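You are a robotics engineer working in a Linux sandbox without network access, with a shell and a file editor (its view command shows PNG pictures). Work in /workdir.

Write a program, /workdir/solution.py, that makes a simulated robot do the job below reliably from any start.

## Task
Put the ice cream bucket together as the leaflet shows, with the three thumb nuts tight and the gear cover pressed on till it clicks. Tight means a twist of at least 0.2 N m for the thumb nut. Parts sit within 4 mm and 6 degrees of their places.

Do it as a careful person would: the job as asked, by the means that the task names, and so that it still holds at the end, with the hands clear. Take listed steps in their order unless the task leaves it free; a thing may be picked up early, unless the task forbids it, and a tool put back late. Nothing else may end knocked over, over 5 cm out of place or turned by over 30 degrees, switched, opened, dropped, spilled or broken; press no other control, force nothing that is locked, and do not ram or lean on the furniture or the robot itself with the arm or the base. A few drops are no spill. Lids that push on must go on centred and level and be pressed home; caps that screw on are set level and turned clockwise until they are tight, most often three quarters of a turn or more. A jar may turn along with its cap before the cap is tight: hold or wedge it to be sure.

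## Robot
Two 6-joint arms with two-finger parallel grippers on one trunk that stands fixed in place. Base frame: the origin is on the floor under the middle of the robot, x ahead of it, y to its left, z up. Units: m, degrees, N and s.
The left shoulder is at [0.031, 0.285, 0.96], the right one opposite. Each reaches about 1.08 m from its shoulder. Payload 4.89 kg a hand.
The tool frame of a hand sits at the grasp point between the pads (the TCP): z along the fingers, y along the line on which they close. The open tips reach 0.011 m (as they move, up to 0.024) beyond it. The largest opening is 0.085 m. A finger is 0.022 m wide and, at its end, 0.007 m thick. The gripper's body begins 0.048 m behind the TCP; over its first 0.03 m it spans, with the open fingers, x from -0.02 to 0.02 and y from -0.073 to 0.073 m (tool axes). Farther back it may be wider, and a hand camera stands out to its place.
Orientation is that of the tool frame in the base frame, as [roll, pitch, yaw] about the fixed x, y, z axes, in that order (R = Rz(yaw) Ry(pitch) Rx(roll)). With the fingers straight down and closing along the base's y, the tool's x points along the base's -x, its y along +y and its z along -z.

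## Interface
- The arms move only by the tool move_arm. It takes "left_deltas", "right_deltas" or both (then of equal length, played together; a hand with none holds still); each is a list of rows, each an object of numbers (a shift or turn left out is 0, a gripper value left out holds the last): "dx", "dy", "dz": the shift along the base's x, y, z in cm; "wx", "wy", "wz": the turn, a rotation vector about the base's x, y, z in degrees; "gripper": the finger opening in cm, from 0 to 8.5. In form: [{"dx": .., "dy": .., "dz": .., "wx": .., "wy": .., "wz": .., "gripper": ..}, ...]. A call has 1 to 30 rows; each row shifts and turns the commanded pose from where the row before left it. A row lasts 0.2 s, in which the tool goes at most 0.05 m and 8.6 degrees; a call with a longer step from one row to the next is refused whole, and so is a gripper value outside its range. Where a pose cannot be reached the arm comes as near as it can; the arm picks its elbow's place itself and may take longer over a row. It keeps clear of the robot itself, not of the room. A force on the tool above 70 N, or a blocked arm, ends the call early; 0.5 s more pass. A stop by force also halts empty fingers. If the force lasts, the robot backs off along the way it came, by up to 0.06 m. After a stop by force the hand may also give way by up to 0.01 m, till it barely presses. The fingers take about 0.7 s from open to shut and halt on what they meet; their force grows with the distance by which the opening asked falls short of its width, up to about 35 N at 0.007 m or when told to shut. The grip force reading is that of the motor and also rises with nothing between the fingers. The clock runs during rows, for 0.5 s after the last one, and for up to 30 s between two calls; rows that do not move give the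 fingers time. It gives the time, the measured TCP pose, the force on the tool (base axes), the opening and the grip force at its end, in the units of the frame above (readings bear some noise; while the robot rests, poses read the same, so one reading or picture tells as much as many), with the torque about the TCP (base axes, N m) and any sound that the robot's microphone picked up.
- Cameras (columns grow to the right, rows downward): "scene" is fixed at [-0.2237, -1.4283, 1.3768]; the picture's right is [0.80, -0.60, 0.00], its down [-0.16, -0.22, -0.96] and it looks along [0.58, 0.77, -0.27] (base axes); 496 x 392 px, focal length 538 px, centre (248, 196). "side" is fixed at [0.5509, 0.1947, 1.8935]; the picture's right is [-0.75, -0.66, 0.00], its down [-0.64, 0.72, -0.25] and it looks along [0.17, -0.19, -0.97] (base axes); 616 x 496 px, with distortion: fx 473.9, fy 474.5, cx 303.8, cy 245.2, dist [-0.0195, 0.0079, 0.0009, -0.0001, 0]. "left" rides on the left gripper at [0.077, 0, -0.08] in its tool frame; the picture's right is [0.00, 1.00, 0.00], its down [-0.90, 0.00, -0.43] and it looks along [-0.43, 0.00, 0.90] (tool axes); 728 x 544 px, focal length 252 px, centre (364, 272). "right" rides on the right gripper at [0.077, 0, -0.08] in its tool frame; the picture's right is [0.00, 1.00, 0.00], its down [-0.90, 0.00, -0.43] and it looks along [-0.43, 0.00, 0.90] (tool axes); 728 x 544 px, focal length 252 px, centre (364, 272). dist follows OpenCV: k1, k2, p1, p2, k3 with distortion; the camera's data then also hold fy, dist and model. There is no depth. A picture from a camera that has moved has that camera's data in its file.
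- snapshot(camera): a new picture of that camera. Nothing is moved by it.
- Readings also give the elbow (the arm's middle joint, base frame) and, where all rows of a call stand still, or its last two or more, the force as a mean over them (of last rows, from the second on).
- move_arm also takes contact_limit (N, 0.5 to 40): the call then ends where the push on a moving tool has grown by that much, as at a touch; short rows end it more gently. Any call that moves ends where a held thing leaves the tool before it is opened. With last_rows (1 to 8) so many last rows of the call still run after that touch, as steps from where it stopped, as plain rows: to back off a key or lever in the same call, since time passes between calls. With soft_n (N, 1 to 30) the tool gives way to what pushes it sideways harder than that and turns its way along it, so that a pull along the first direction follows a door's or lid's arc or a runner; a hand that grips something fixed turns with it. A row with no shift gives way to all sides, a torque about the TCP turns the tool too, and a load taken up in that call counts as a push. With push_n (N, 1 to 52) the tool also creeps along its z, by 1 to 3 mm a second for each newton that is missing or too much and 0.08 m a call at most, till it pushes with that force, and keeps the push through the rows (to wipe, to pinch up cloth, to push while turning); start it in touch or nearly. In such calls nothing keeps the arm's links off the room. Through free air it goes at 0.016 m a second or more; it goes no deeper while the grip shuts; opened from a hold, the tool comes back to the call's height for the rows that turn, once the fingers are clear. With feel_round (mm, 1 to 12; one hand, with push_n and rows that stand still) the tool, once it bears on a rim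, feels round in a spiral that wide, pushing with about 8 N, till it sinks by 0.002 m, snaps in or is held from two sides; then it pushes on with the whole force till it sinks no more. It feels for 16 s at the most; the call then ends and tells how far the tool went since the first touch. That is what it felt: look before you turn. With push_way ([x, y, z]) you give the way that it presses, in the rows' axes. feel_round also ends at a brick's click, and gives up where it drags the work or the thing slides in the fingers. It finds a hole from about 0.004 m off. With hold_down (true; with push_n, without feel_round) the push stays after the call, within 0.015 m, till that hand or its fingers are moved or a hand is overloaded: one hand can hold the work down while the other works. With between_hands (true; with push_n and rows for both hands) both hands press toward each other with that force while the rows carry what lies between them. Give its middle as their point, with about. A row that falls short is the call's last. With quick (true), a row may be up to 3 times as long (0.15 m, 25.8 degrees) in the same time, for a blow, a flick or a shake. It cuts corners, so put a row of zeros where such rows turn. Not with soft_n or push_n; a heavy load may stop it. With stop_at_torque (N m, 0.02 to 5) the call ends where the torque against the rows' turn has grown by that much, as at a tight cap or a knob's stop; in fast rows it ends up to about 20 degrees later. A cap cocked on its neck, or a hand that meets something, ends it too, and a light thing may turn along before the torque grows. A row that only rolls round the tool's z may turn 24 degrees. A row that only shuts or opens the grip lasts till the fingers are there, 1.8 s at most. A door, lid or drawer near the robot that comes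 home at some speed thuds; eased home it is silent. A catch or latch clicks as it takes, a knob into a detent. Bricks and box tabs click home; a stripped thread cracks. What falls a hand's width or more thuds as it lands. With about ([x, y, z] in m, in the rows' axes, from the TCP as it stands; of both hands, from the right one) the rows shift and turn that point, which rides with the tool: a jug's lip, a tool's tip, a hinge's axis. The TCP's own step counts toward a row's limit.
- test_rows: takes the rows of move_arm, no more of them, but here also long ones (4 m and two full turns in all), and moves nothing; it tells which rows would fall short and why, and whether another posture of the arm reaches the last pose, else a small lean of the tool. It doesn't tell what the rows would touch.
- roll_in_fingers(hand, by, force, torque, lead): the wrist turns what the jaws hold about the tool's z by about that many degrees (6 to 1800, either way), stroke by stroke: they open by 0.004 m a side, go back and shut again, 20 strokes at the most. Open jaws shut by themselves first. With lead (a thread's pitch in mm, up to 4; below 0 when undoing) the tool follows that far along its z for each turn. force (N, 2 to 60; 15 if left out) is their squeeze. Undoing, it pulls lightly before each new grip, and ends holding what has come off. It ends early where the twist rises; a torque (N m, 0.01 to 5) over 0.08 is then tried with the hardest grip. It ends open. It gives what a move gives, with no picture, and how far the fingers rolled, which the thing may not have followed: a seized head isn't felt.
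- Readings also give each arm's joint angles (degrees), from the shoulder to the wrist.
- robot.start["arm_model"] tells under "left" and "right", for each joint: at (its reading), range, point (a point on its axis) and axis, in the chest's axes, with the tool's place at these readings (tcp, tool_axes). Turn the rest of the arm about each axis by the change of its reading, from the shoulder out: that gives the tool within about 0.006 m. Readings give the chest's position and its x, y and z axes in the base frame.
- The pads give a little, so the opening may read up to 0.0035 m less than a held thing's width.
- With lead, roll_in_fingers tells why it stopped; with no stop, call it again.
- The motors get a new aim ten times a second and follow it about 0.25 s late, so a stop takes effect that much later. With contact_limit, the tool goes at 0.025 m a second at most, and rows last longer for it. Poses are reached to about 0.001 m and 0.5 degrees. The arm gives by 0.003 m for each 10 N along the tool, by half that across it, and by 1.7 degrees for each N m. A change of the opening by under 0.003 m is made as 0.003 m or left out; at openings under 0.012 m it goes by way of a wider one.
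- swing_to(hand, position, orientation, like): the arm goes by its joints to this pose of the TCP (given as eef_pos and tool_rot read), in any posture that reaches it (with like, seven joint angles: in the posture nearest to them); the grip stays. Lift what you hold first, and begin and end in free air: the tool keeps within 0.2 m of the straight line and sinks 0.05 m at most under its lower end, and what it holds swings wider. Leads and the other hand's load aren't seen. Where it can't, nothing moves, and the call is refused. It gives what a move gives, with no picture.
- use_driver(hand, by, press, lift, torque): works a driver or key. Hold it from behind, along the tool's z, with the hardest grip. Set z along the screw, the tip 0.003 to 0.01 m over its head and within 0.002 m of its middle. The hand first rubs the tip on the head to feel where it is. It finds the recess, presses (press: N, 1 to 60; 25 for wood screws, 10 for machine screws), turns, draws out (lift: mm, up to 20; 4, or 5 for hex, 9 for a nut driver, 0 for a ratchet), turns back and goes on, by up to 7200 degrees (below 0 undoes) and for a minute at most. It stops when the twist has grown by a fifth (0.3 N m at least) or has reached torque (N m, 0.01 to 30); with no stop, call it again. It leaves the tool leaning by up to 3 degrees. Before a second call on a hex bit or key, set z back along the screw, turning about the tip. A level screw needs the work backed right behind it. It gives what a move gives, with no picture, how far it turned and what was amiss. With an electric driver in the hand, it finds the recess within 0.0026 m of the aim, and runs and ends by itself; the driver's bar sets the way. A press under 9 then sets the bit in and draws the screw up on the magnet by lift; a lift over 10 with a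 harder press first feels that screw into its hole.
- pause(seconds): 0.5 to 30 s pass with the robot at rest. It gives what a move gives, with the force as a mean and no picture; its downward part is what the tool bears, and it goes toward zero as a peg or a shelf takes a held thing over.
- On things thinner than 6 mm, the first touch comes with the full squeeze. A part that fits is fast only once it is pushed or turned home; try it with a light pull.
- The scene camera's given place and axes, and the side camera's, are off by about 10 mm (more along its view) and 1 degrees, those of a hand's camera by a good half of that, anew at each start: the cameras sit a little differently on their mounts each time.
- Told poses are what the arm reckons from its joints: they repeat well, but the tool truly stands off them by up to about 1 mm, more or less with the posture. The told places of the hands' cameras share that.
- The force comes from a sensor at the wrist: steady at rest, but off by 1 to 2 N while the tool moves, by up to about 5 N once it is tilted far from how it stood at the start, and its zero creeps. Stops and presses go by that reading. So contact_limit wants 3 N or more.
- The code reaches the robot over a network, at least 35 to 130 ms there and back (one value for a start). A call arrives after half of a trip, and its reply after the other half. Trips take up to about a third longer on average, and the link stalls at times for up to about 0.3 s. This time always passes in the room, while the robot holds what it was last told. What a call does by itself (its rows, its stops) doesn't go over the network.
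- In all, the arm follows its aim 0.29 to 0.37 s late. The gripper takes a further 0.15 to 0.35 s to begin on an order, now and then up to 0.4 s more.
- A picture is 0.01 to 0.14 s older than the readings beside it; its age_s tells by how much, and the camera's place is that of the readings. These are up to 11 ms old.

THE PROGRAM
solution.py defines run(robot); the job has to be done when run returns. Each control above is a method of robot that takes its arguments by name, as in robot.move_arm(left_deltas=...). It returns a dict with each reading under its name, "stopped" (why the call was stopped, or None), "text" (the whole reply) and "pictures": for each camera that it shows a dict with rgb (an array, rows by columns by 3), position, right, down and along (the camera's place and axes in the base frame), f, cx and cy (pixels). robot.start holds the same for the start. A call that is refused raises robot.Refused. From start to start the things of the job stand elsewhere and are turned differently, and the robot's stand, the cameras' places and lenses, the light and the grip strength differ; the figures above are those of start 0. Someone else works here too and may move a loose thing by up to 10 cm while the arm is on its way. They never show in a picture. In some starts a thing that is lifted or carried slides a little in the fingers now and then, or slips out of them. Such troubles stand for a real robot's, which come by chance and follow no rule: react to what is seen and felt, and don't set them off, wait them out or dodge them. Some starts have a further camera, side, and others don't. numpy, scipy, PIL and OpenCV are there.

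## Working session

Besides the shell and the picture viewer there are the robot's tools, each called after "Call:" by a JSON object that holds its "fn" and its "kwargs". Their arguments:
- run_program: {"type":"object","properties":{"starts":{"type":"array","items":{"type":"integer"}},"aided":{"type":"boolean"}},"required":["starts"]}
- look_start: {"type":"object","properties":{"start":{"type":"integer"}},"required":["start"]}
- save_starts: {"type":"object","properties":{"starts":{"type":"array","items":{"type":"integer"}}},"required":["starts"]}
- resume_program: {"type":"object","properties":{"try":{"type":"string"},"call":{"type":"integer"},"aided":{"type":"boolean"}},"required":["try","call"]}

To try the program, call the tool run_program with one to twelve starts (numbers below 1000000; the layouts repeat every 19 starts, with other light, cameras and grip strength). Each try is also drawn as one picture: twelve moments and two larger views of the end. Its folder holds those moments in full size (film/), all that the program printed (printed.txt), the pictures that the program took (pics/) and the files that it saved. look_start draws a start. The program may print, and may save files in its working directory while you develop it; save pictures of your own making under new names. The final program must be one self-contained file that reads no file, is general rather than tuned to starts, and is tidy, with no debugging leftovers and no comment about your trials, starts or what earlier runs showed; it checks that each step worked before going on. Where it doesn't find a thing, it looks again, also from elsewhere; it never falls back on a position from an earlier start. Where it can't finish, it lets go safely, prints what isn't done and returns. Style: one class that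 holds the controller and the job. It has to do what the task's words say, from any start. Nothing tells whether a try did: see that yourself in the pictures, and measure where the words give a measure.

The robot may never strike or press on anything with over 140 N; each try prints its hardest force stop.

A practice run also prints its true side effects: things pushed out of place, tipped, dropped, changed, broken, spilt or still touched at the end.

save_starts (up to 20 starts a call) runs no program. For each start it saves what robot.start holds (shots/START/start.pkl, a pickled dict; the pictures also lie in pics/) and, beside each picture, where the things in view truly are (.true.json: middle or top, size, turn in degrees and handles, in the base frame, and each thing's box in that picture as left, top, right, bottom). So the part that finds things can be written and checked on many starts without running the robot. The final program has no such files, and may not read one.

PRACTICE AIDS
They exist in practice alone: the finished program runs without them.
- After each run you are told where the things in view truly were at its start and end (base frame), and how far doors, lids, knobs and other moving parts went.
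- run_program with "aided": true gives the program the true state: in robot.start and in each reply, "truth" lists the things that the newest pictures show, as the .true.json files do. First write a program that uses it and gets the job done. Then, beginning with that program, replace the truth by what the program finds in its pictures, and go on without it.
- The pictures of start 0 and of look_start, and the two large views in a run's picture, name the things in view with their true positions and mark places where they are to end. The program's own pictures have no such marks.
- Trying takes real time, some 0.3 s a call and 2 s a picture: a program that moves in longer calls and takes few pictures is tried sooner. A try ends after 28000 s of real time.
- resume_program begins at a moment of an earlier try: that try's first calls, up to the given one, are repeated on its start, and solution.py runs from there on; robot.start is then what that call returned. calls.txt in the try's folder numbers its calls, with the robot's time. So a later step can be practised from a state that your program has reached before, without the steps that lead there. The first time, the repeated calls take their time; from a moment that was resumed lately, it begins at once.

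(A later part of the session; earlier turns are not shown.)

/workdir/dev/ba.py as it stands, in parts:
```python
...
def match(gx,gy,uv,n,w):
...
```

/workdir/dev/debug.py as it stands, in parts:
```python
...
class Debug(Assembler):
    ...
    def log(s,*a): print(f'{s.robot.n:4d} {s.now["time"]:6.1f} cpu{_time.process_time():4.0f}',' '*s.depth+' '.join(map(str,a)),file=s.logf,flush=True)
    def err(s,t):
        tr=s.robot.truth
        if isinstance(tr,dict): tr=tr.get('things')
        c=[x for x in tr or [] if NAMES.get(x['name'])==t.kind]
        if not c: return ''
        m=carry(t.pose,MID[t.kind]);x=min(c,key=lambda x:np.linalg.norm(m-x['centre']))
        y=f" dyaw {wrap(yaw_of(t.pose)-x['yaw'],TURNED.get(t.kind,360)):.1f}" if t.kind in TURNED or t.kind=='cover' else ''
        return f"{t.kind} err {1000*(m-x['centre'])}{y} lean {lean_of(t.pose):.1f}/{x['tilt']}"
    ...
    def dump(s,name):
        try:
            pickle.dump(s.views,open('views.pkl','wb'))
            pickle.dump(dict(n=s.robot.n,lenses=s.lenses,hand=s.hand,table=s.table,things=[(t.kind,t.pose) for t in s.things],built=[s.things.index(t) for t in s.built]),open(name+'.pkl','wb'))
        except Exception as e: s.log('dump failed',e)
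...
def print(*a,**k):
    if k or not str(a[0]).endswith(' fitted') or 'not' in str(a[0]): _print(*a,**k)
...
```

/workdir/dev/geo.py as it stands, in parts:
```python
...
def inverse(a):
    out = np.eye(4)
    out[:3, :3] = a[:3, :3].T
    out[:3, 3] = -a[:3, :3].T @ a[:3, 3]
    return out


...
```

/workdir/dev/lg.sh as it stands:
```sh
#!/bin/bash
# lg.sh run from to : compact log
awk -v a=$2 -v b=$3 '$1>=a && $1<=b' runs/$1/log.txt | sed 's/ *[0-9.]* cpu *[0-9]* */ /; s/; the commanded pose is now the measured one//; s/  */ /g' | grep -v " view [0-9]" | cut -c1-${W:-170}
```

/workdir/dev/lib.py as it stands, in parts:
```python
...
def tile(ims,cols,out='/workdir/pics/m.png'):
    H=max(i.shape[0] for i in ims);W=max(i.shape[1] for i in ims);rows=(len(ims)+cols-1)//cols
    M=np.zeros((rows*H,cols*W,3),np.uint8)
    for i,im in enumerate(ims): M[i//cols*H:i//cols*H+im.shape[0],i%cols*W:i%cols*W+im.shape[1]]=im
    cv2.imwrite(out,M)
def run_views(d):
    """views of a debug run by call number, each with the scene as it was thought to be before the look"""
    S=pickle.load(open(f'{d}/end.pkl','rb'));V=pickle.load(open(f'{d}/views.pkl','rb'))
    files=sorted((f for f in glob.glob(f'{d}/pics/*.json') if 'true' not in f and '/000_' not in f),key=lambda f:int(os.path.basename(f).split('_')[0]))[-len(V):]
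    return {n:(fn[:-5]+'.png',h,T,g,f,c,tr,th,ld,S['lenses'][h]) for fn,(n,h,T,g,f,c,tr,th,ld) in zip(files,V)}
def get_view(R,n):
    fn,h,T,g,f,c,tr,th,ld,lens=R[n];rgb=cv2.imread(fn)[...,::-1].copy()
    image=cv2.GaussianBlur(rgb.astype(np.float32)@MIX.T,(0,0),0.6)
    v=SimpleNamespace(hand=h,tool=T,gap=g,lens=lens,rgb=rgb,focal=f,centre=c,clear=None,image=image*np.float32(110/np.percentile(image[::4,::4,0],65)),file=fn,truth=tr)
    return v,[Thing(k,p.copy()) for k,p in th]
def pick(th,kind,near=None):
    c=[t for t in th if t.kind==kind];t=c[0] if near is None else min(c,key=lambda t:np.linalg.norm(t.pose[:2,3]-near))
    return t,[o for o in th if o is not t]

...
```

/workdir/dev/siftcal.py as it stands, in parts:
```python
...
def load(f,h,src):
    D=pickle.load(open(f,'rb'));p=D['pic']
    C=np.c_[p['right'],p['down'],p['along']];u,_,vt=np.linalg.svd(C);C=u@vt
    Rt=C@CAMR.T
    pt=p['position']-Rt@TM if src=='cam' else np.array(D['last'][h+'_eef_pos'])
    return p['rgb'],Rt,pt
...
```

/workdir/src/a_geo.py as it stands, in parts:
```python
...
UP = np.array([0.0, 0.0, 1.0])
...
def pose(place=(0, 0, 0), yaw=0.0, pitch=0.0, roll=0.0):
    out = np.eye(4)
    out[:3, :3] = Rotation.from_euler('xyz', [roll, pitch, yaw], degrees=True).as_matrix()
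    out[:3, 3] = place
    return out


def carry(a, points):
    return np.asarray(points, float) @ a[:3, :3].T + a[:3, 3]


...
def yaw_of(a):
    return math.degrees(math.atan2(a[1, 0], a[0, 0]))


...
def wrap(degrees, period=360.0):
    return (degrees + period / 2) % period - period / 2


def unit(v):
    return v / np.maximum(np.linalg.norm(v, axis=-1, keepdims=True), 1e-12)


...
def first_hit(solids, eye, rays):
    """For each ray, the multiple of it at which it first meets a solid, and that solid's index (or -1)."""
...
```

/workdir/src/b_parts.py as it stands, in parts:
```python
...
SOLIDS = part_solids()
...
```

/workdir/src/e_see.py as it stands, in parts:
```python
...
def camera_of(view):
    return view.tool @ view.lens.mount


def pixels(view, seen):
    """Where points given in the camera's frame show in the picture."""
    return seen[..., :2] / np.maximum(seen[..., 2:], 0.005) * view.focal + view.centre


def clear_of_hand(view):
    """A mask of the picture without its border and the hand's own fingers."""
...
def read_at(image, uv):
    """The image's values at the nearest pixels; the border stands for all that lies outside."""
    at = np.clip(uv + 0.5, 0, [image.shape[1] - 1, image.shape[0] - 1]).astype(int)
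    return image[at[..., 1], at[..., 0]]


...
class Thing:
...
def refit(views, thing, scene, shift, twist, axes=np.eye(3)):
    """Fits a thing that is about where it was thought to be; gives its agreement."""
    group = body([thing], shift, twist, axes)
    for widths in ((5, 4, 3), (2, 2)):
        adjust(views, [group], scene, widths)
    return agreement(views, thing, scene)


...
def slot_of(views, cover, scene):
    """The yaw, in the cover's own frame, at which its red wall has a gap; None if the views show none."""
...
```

```bash
cd /workdir; export W=250; dev/lg.sh 017_start56 325 350 | grep -v "line_up\|let_go\|lift" | head -32; grep -h -A3 "take cover" runs/01[67]*/log.txt >/dev/null; for d in runs/01[67]*; do awk '/> take cover/{f=1} f&&/contact_limit.: 6/{print FILENAME, $0; f=0}' $d/log.txt | sed 's/ [0-9.]* cpu.*6}//' | cut -c1-130; done; grep -n "^32[3-6]" runs/017_start56/calls.txt | cut -c1-300
```

```text
 325 move_arm r 15 {'contact_limit': 6} [ 802.6 -488.5 812.7] gap 40.0 F [ 0.3 -1. 1.8] stopped in row 13 (right hand): the force on the tool changed by as much as was asked; the commanded pose now lies on the row's line, as far along as the tool got
 325 !! Mishap the hand met something on its way to the cover
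 325 > free_hand
 326 move_arm r 1 [ 802.6 -488.5 812.7] gap 54.0 F [ 0.1 -0.5 0.9] 
 327 move_arm r 8 [ 802.6 -488.8 857.5] gap 54.0 F [ 0. -0.1 0.1] 
 327 > find_again cover
 328 move_arm r 9 [ 786.9 -459.7 977.3] gap 85.2 F [ 0.1 -0.1 0.2] 
 330 move_arm r 15 [ 771.2 -494.2 977.8] gap 85.2 F [ 0.1 -0.1 0.3] 
 331 > search_near cover
 331 > fit cover None
 331 > find_slot cover
 332 move_arm r 7 [ 691.4 -509.1 977. ] gap 85.2 F [ 0.3 -0.1 0.1] 
 333 CHECK 0.74/109 True moved [ 0.3 0.2 -0. ] cover err [ 0.8 0.1 -0. ] dyaw -119.0 lean 0.0/0
 334 move_arm r 15 [ 748.6 -390.7 977.9] gap 85.2 F [-0.4 -0.7 -0.1] 
 335 CHECK 0.82/109 True moved [ 0.3 -0.4 0. ] cover err [ 1.1 -0.3 -0. ] dyaw -119.0 lean 0.0/0
 336 move_arm r 5 [ 759.8 -409.9 976.8] gap 85.2 F [-0.4 -0.3 0.4] 
 337 CHECK 0.76/109 True moved [-0.1 0.1 0. ] cover err [ 1. -0.2 -0. ] dyaw -0.8 lean 0.0/0
 337 > take cover right tilt 0 cost 35
 338 move_arm r 8 [ 803.5 -489.2 989.4] gap 39.6 F [-0.3 -0.1 0.3] 
 339 CHECK 0.75/105 True moved [-0.2 0.2 0. ] cover err [0.8 0.1 0. ] dyaw -0.2 lean 0.0/0
 340 move_arm r 9 [ 803.2 -488.5 861.6] gap 39.6 F [ 0.3 -0.5 0.4] 
 341 CHECK 0.77/166 True moved [0. 0.1 0. ] cover err [0.9 0.2 0. ] dyaw -0.2 lean 0.0/0
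 342 move_arm r 14 {'contact_limit': 6} [ 802.9 -488.7 812.7] gap 39.6 F [0.5 0.3 2.8] 
 343 CHECK 0.75/145 True moved [ 0.1 -0.1 0. ] cover err [0.9 0.1 0.1] dyaw -0.2 lean 0.0/0
 344 move_arm r 1 [ 803. -488.9 814.2] gap 17.9 F [-0.9 -0.5 6.7] 
 345 move_arm r 9 [ 802.5 -488.7 861.8] gap 17.9 F [ 0.2 -0.3 -1.3] 
 346 LOAD 0.85/126 moved [-0.1 -0.1 -0.3] [-0. -0.4 0. ] cover err [ 1. -0.5 0.8] dyaw -0.3 lean 0.3/0
 346 > insert None 0.0
 347 move_arm r 29 [ 736.8 -61. 1042.6] gap 17.9 F [ 0.1 -0.4 -0.5] 
 348 LOAD 0.73/126 moved [ 0.6 0.2 -0.1] [-0.1 0.5 0. ] cover err [-0.3 -0.7 1. ] dyaw 0.3 lean 0.8/1
 348 ASM buc 0.82/183 can 0.31/11 das 0.00/0 lid 0.78/80 fra 0.58/439 nut 0.85/67 nut 0.00/0 nut 0.18/67 gea 0.35/21 cra 0.63/289 moved [ 0.2 -0.2 -0.1] [0.1 0. 0. ] bucket err [0.9 1.1 0.8] dyaw -0.0 lean 0.2/0
 349 move_arm r 10 {'contact_limit': 5} [ 738.3 -61.5 1017.5] gap 17.9 F [-0.1 -0.2 -0.1] 
runs/016_start38/log.txt  375 [ 788.5 -459.2  811.9] gap 40.0 F [0.  0.5 0.4] 
runs/016_start38/log.txt  399 [ 792.6 -462.9  812. ] gap 40.0 F [-0.2  0.5  0.2] 
runs/016_start39/log.txt  492 [ 607.1 -178.1  811.4] gap 39.6 F [ 0.  -0.1  0.7] 
runs/016_start41/log.txt  355 [ 750.5 -576.7  812. ] gap 40.5 F [ 0.  -0.4  0.2] 
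runs/016_start43/log.txt  338 [ 745.6 -590.5  812. ] gap 40.4 F [-0.1  0.1  0.1] 
runs/016_start44/log.txt  383 [ 790.5 -560.6  812. ] gap 39.5 F [ 0.3  0.7 -0.2] 
runs/016_start46/log.txt  490 [ 801.8 -370.2  811.6] gap 40.3 F [ 0.8  0.3 -0.3] 
runs/016_start47/log.txt  405 [ 801.8 -453.   811.8] gap 40.4 F [-0.2  0.9  0.4] 
runs/016_start47/log.txt  421 [ 774.5 -425.3  813.4] gap 40.4 F [0.1 1.1 0.2] 
runs/016_start47/log.txt  437 [ 774.7 -424.2  811.8] gap 40.0 F [0.1 0.9 0.1] 
runs/016_start47/log.txt  451 [ 794.5 -406.5  811.5] gap 40.0 F [0.1 0.5 0.7] 
runs/016_start47/log.txt  467 [ 799.7 -399.   811.4] gap 40.4 F [0.3 0.1 0.2] 
runs/016_start47/log.txt  483 [ 796.7 -398.9  811.6] gap 40.0 F [-0.6  0.7  0.9] 
runs/016_start47/log.txt  499 [ 800.1 -400.1  811.8] gap 40.4 F [-0.3  0.6  0.3] 
runs/016_start47/log.txt  515 [ 800.6 -399.7  812. ] gap 40.4 F [-0.5  0.7 -0.4] 
runs/016_start47/log.txt  531 [ 801.2 -399.8  811.7] gap 40.4 F [-0.3  1.3  0.3] 
runs/016_start48/log.txt  377 [ 895.1 -484.4  811.7] gap 40.0 F [ 0.6 -0.2 -0.2] 
runs/016_start50/log.txt  449 [984.7 -66.4 814.6] gap 39.5 F [-1.7 -1.   0.6] 
runs/016_start50/log.txt  474 [ 799.5 -151.   811.5] gap 40.0 F [-0.4 -1.1 -0.1] 
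runs/017_start40/log.txt  376 [ 750.5 -492.1  811.7] gap 40.0 F [-0.7  0.   0.1] 
runs/017_start40/log.txt  399 [ 751.5 -499.1  811.6] gap 39.6 F [0.1 0.2 0.3] 
runs/017_start47/log.txt  363 [ 800.4 -451.5  812.4] gap 40.8 F [0.5 0.6 0.7] 
runs/017_start49/log.txt  334 [ 756.3 -388.3  811.4] gap 40.1 F [0.3 0.1 0.8] 
runs/017_start51/log.txt  382 [ 833.9 -309.1  812. ] gap 39.9 F [-0.5 -0.4  0.5] 
runs/017_start51/log.txt  422 [ 824.7 -150.5  811.9] gap 40.5 F [-0.4 -0.8  0.9] 
runs/017_start54/log.txt  372 [ 824.7 -427.   811.4] gap 40.0 F [0.4 0.1 1.1] 
runs/017_start55/log.txt  388 [ 779.4 -417.6  812.3] gap 40.0 F [ 0.  -0.3  0.5] 
runs/017_start55/log.txt  415 [ 745.6 -182.   811.7] gap 40.0 F [0.1 0.6 0.2] 
runs/017_start56/log.txt  325 [ 802.6 -488.5  812.7] gap 40.0 F [ 0.3 -1.   1.8] stopped in row 13 (right hand): the force on the 
runs/017_start56/log.txt  342 [ 802.9 -488.7  812.7] gap 39.6 F [0.5 0.3 2.8] 
runs/017_start57/log.txt  325 [ 787.9 -459.7  811.5] gap 40.5 F [-0.5 -0.1  0.2] 
runs/017_start57/log.txt  350 [ 776.  -475.4  811.4] gap 39.6 F [-0.4  0.2  0.2] 
runs/017_start58/log.txt  574 [ 603.7 -176.6  811.9] gap 39.9 F [-0.5 -1.1  0.1] 
runs/017_start59/log.txt  381 [ 750.6 -489.8  811.1] gap 40.0 F [1.  0.  1.6] 
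runs/017_start59/log.txt  402 [ 750.  -500.1  812.5] gap 40.5 F [0.4 0.3 0.2] 
323:323 1083.3 s move_arm
324:324 1083.4 s snapshot
325:325 1086.6 s move_arm
326:326 1087.9 s move_arm
```

```bash
cd /workdir; for d in runs/01[567]*; do awk '/> sink 0.009 0.003/{f=1;next} f&&/move_arm/{z=$0; sub(/.*\} \[/,"",z); sub(/\] gap.*/,"",z); n=split(z,a," "); s=s" "(($0~/feel_round/)?"feel":($0~/push_n/)?"push":($0~/: 15/)?"up":"")a[n] (($0~/snap/)?"*":""); if($0~/snap/||$0~/: 15/||$0~/: 40/)f=0} END{if(s)print FILENAME,s}' $d/log.txt; done | cut -c1-200
```

```text
runs/016_start38/log.txt  983.7 up1020.4 983.6 feel979.4 979.4 push977.7*
runs/016_start39/log.txt  978.8 push977.3*
runs/016_start41/log.txt  979.1 push977.6*
runs/016_start43/log.txt  978.6 push977.1*
runs/016_start44/log.txt  978.9 push977.2*
runs/016_start46/log.txt  982.4 up1019.8 982.4 feel978.6 978.5 push976.6*
runs/016_start48/log.txt  982.8 up1020.6 978.1 push976.8*
runs/016_start50/log.txt  981.7 push976.4*
runs/017_start40/log.txt  983.5 up1020.4 983.2 feel979.2 978.7 push977.4*
runs/017_start47/log.txt  978.9 push977.4*
runs/017_start49/log.txt  983.5 push976.8*
runs/017_start51/log.txt  982.8 push982.2 push981.8 986. up1023. 986.2 feel981.1 981. push977.2*
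runs/017_start54/log.txt  978.4 push977.3*
runs/017_start55/log.txt  978.9 push977.7*
runs/017_start56/log.txt  984.6 up1021.6 984.6 feel980.2 979.8 push978.6*
runs/017_start57/log.txt  978.5 push977.4*
runs/017_start58/log.txt  982. push976.6*
runs/017_start59/log.txt  983. up1020.5 983.4 feel979.2 979.1 push977.3*
```

```bash
cd /workdir; cat > /tmp/a.py <<'E'
exec(open('/workdir/dev/lib.py').read())
import re
ims=[]
for d in sorted(glob.glob('runs/01[67]_*')):
    try: R=run_views(d)
    except Exception as e: continue
    out=[]
    for l in open(d+'/log.txt'):
        m=re.match(r' *(\d+) .*LOAD.*cover err.*dyaw (\S+)',l)
        if not m: continue
        n=int(m[1]);v,th=get_view(R,n);c,oth=pick(th,'cover');a=wrap(yaw_of(v.tool)-yaw_of(c.pose))
        if c.pose[2,3]>0.9:
            y=slot_of([v],c,th) if abs(a)<50 else None
            out.append((n,round(a),float(m[2]),y and round(wrap(y),1)))
            if abs(a)<50 and len(out) in (1,5): ims.append(cv2.resize(v.rgb[120:420,214:514,::-1],(300,300)))
    if out: print(d,out[:6] if abs(out[0][1])<50 else out[0])
tile(ims[:8],4)
E
python /tmp/a.py
```

```text
runs/016_start38 (405, -165, 0.1, None)
runs/016_start39 [(499, 15, 0.7, None), (501, 15, 0.7, None), (503, 15, 0.7, None)]
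runs/016_start41 (361, -165, 0.3, None)
runs/016_start43 [(344, 0, -2.3, None), (346, 0, -2.3, None), (348, 0, -2.3, None), (350, 0, -2.3, None), (352, 0, -2.8, None), (354, 0, -2.3, None)]
runs/016_start44 [(390, 0, -1.5, None), (392, 0, -1.0, None), (394, 0, -1.4, None), (396, 0, -1.4, None), (398, 0, -0.9, None), (400, 0, -1.4, None)]
runs/016_start46 (496, -75, -0.4, None)
runs/016_start48 (383, -180, -0.3, None)
runs/016_start50 [(480, 15, -0.1, None), (482, 15, -0.1, None), (484, 15, -0.1, None), (486, 15, -0.1, None), (488, 15, -0.1, None), (490, 15, -0.1, None)]
runs/017_start40 [(405, 0, -10.1, None), (407, 0, -10.1, None), (409, 0, -9.6, None), (411, 0, -10.2, None), (413, 0, -10.2, None), (415, 0, -10.2, None)]
runs/017_start47 (369, 180, 0.3, None)
runs/017_start49 (340, -165, -0.8, None)
runs/017_start51 [(388, 15, 0.5, None), (390, 15, 0.0, None), (392, 15, 0.5, None), (394, 15, 0.0, None), (396, 15, -2.1, None), (428, 15, -1.0, None)]
runs/017_start54 (378, -90, 1.6, None)
runs/017_start55 (421, -150, -1.0, None)
runs/017_start56 [(348, 0, 0.3, None), (350, 0, 0.3, None), (352, 0, 0.3, None), (354, 0, 0.3, None), (356, 0, 0.3, None), (358, 0, 0.3, None)]
runs/017_start57 [(356, 0, -1.8, None), (358, 0, -1.8, None), (360, 0, -1.8, None), (362, 0, -1.8, None), (364, 0, -2.8, None), (366, 0, -2.8, None)]
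runs/017_start58 [(581, 15, 0.8, None), (583, 15, 0.8, None), (585, 15, 0.8, None), (587, 15, 0.8, None), (589, 15, 0.8, None), (591, 15, 0.8, None)]
runs/017_start59 [(408, 0, -1.2, None), (410, 0, -1.7, None), (412, 0, -1.7, None), (414, 0, -1.7, None), (416, 0, -1.7, None), (418, 0, -1.7, None)]
```

View /workdir/pics/m.png

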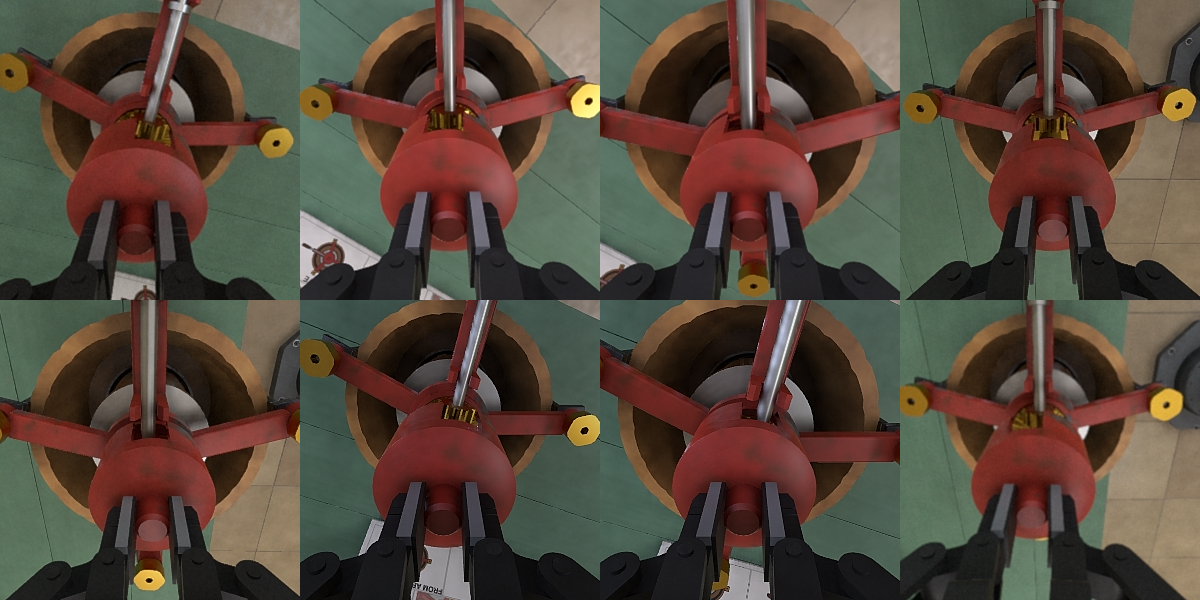

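```bash
cd /workdir; cat > /tmp/a.py <<'E'
exec(open('/workdir/dev/lib.py').read())
import re
C=[]
for d in sorted(glob.glob('runs/01[67]_*')):
    try: R=run_views(d)
    except Exception as e: continue
    for l in open(d+'/log.txt'):
        m=re.match(r' *(\d+) .*LOAD.*cover err.*dyaw (\S+)',l)
        if not m: continue
        n=int(m[1]);v,th=get_view(R,n);c,oth=pick(th,'cover');a=wrap(yaw_of(v.tool)-yaw_of(c.pose))
        if abs(a)<50 and abs(float(m[2]))<20:
            refit([v],c,th,(1.5,1.5,1.5),(1,1,0.01))
            C.append((d[5:],n,v,c.pose,float(m[2])))
print(len(C))
# unwrapped wall pictures
ims=[]
for d,n,v,p,dy in C[::len(C)//15][:15]:
    A,H=np.meshgrid(np.radians(np.arange(-45,45,0.25)),np.arange(0.046,-0.006,-0.0003))
    P=np.stack([0.0357*np.cos(A),0.0357*np.sin(A),H],-1)
    uv=pixels(v,carry(inverse(camera_of(v))@p@pose(yaw=-dy),P)).astype(np.float32)
    im=cv2.remap(v.rgb[...,::-1].copy(),uv[...,0],uv[...,1],cv2.INTER_CUBIC);im=(255*(im/255.)**0.6).astype(np.uint8)
    for a in (-20,0,20): im[:12,(a+45)*4]=255
    for h in (0,10,20,30): im[int((46-h)/0.3),:10]=255
    ims.append(im)
tile(ims,3)
pickle.dump(C,open('/tmp/covers.pkl','wb'))
E
python /tmp/a.py
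```

```text
108
```

View /workdir/pics/m.png

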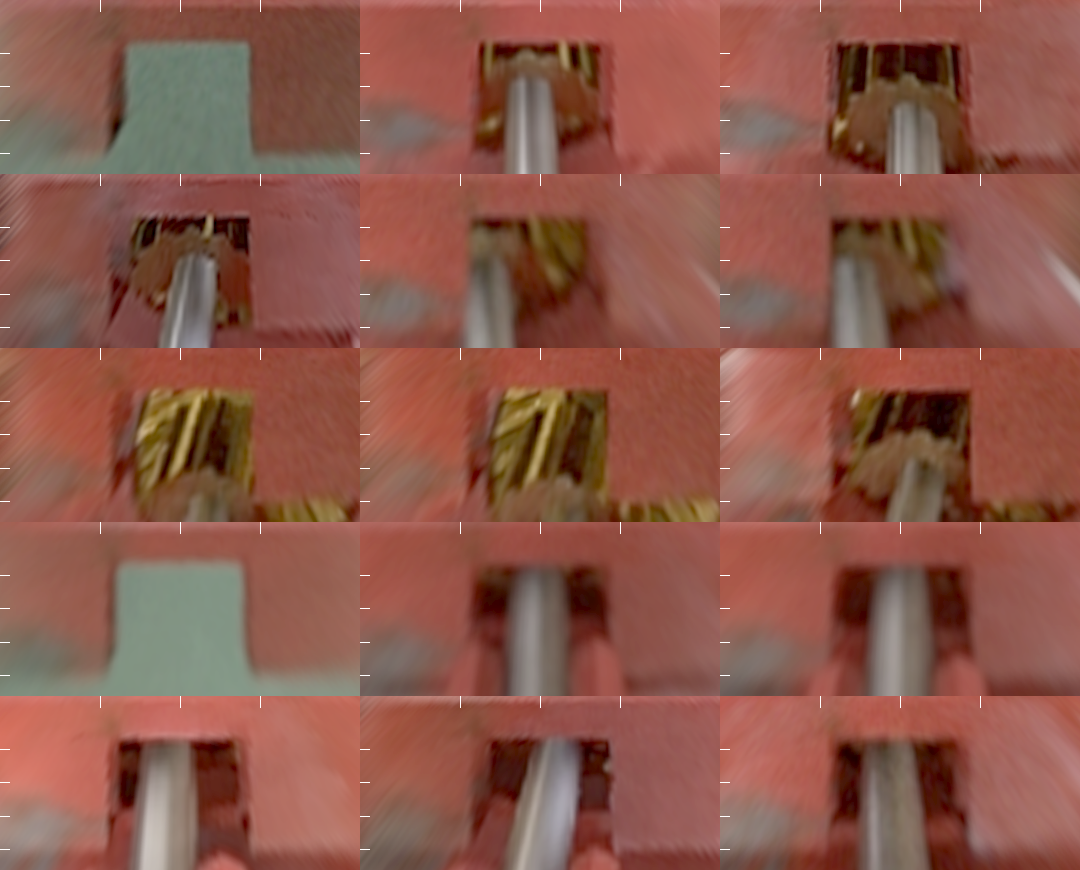

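```bash
cd /workdir; cat > /tmp/slot.py <<'E'
def slot2(views, cover, scene):
    """The yaw, in the cover's own frame, at which its wall has a gap; None if the views show none."""
    angles = np.radians(np.arange(360))
    normals = np.c_[np.cos(angles), np.sin(angles), 0 * angles]
    points = 0.035 * normals + np.array([0.038, 0.036, 0.029, 0.026, 0.023, 0.02])[:, None, None] * UP
    unlike, weight = np.zeros((2, 360))
    for view in views:
        eye = camera_of(view)[:3, 3]
        rays = carry(inverse(cover.pose), eye) - points[-1]
        uv = pixels(view, carry(inverse(camera_of(view)) @ cover.pose, points)).astype(np.float32)
        facing = (unit(rays * (1, 1, 0)) * normals).sum(1)
        shown = np.maximum(facing - 0.25, 0) * read_at(clear_of_hand(view), uv).min(0) / np.linalg.norm(rays, axis=1) ** 2
        for other in (other for other in scene if other is not cover):
            origin = carry(inverse(other.pose), eye)
            shown *= first_hit(SOLIDS[other.kind], origin, carry(inverse(other.pose) @ cover.pose, points[2]) - origin)[0] > 1
        logs = np.log(cv2.remap(view.rgb, uv[..., 0], uv[..., 1], cv2.INTER_LINEAR) + 12.0)
        change = (logs[2:] - logs[:2].mean(0)) @ W.T
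        unlike += shown * np.clip(np.linalg.norm(change, axis=2) / K1 - K2, 0, 1).mean(0)
        weight += shown
    around = (np.arange(360)[:, None] + np.arange(-26, 27)) % 360
    profile, known = (unlike / (weight + 1e-9))[around], (weight[around] > 2).all(1)
    contrast = known * (profile[:, 10:-10].mean(1) - np.maximum(profile[:, :7].mean(1), profile[:, -7:].mean(1)))
    best = contrast.argmax()
    gap = np.clip((profile[best] - np.r_[profile[best,:7],profile[best,-7:]].mean()) / max(contrast[best],.01) * 2 - 0.3, 0, 1)
    return wrap(best + gap @ np.arange(-26, 27) / (gap.sum()+1e-9)), contrast[best]
E
cat > /tmp/a.py <<'E'
exec(open('/workdir/dev/lib.py').read());exec(open('/tmp/slot.py').read())
import re
C=pickle.load(open('/tmp/covers.pkl','rb'))
if not os.path.exists('/tmp/covers2.pkl'):
  T=[]
  for d in sorted(glob.glob('runs/01[67]_*')):
    try: R=run_views(d)
    except Exception as e: continue
    on=0
    for l in open(d+'/log.txt'):
        if '> find_slot' in l: on=1
        if '> take' in l or 'shift_aside' in l: on=0
        m=re.match(r' *(\d+) .*CHECK.*True.*cover err.*dyaw (\S+)',l)
        if not (m and on): continue
        n=int(m[1]);v,th=get_view(R,n);c,oth=pick(th,'cover');refit([v],c,th,(1.5,1.5,.1),0.01)
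        T.append((d[5:],n,v,c.pose,float(m[2]),oth))
  pickle.dump(T,open('/tmp/covers2.pkl','wb'))
T=pickle.load(open('/tmp/covers2.pkl','rb'))
for W,K1,K2 in ((np.eye(3),0.3,0.4),(np.array([[.33,.33,.33],[1,-1,0],[0,1,-1]]),0.2,0.4),(np.array([[.2,.2,.2],[1,-1,0],[0,1,-1]]),0.15,0.5),(np.array([[.33,.33,.33],[1,-1,0],[0,1,-1]]),0.12,0.7)):
    r=np.array([(lambda a:(wrap(a[0]+dy),a[1]))(slot2([v],Thing('cover',p),[])) for d,n,v,p,dy in C])
    print('held err',np.percentile(r[:,0],[0,5,50,95,100]),'contrast',np.percentile(r[:,1],[0,5,50]),[(C[i][0],C[i][1],r[i]) for i in np.where(abs(r[:,0])>2.5)[0]][:5])
    r=np.array([(lambda a:(wrap(a[0]+dy),a[1]))(slot2([v],Thing('cover',p),o)) for d,n,v,p,dy,o in T]);ok=abs(r[:,0])<8
    old=np.array([(lambda a:np.nan if a is None else wrap(a+dy))(slot_of([v],Thing('cover',p),o)) for d,n,v,p,dy,o in T])
    print(' table',len(r),ok.sum(),'err',np.percentile(r[ok&(r[:,1]>.4),0],[0,5,50,95,100]),'contrast',np.percentile(r[ok,1],[0,5,20,50]),'false',np.sort(r[~ok,1])[-4:],'old',np.isfinite(old).sum(),np.nanpercentile(old,[0,5,50,95,100]))
E
python /tmp/a.py
```

```text
held err [-5.63 -2.99 -0.11  0.97  1.64] contrast [0.22 0.42 0.92] [('016_start50', 482, array([-2.57,  0.74])), ('016_start50', 490, array([-2.77,  0.65])), ('017_start51', 390, array([-3.5,  0.4])), ('017_start51', 392, array([-3.29,  0.41])), ('017_start51', 394, array([-3.48,  0.43]))]
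 table 104 43 err [-1.55 -0.93  0.16  1.56  1.72] contrast [0.   0.05 0.82 0.89] false [0.17 0.18 0.2  0.3 ] old 40 [-2.63 -1.54 -0.18  1.06  1.67]
held err [-5.9  -3.18 -0.4   0.51  1.12] contrast [0.28 0.45 0.86] [('016_start50', 490, array([-2.73,  0.59])), ('017_start51', 390, array([-3.97,  0.45])), ('017_start51', 392, array([-3.5 ,  0.41])), ('017_start51', 394, array([-3.42,  0.45])), ('017_start51', 396, array([-5.9 ,  0.42]))]
 table 104 42 err [-2.25 -0.75  0.48  2.31  4.8 ] contrast [0.   0.02 0.67 0.85] false [0.3  0.31 0.32 0.43] old 40 [-2.63 -1.54 -0.18  1.06  1.67]
held err [-6.06 -3.32 -0.53  0.34  1.55] contrast [0.34 0.47 0.86] [('016_start50', 490, array([-2.56,  0.56])), ('017_start51', 390, array([-3.85,  0.5 ])), ('017_start51', 392, array([-3.51,  0.43])), ('017_start51', 394, array([-3.49,  0.45])), ('017_start51', 396, array([-6.06,  0.46]))]
 table 104 41 err [-2.35 -0.99  0.66  2.7   4.73] contrast [0.   0.26 0.67 0.87] false [0.33 0.36 0.36 0.44] old 40 [-2.63 -1.54 -0.18  1.06  1.67]
held err [-6.56 -4.24 -0.62  0.7   2.56] contrast [0.2  0.31 0.82] [('017_start51', 390, array([-4.5 ,  0.35])), ('017_start51', 392, array([-4.  ,  0.37])), ('017_start51', 394, array([-4.12,  0.38])), ('017_start51', 396, array([-6.56,  0.34])), ('017_start51', 432, array([-2.95,  0.27]))]
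 table 104 41 err [-1.92 -0.74  0.6   2.58  3.27] contrast [0.   0.09 0.58 0.79] false [0.37 0.38 0.45 0.55] old 40 [-2.63 -1.54 -0.18  1.06  1.67]
```

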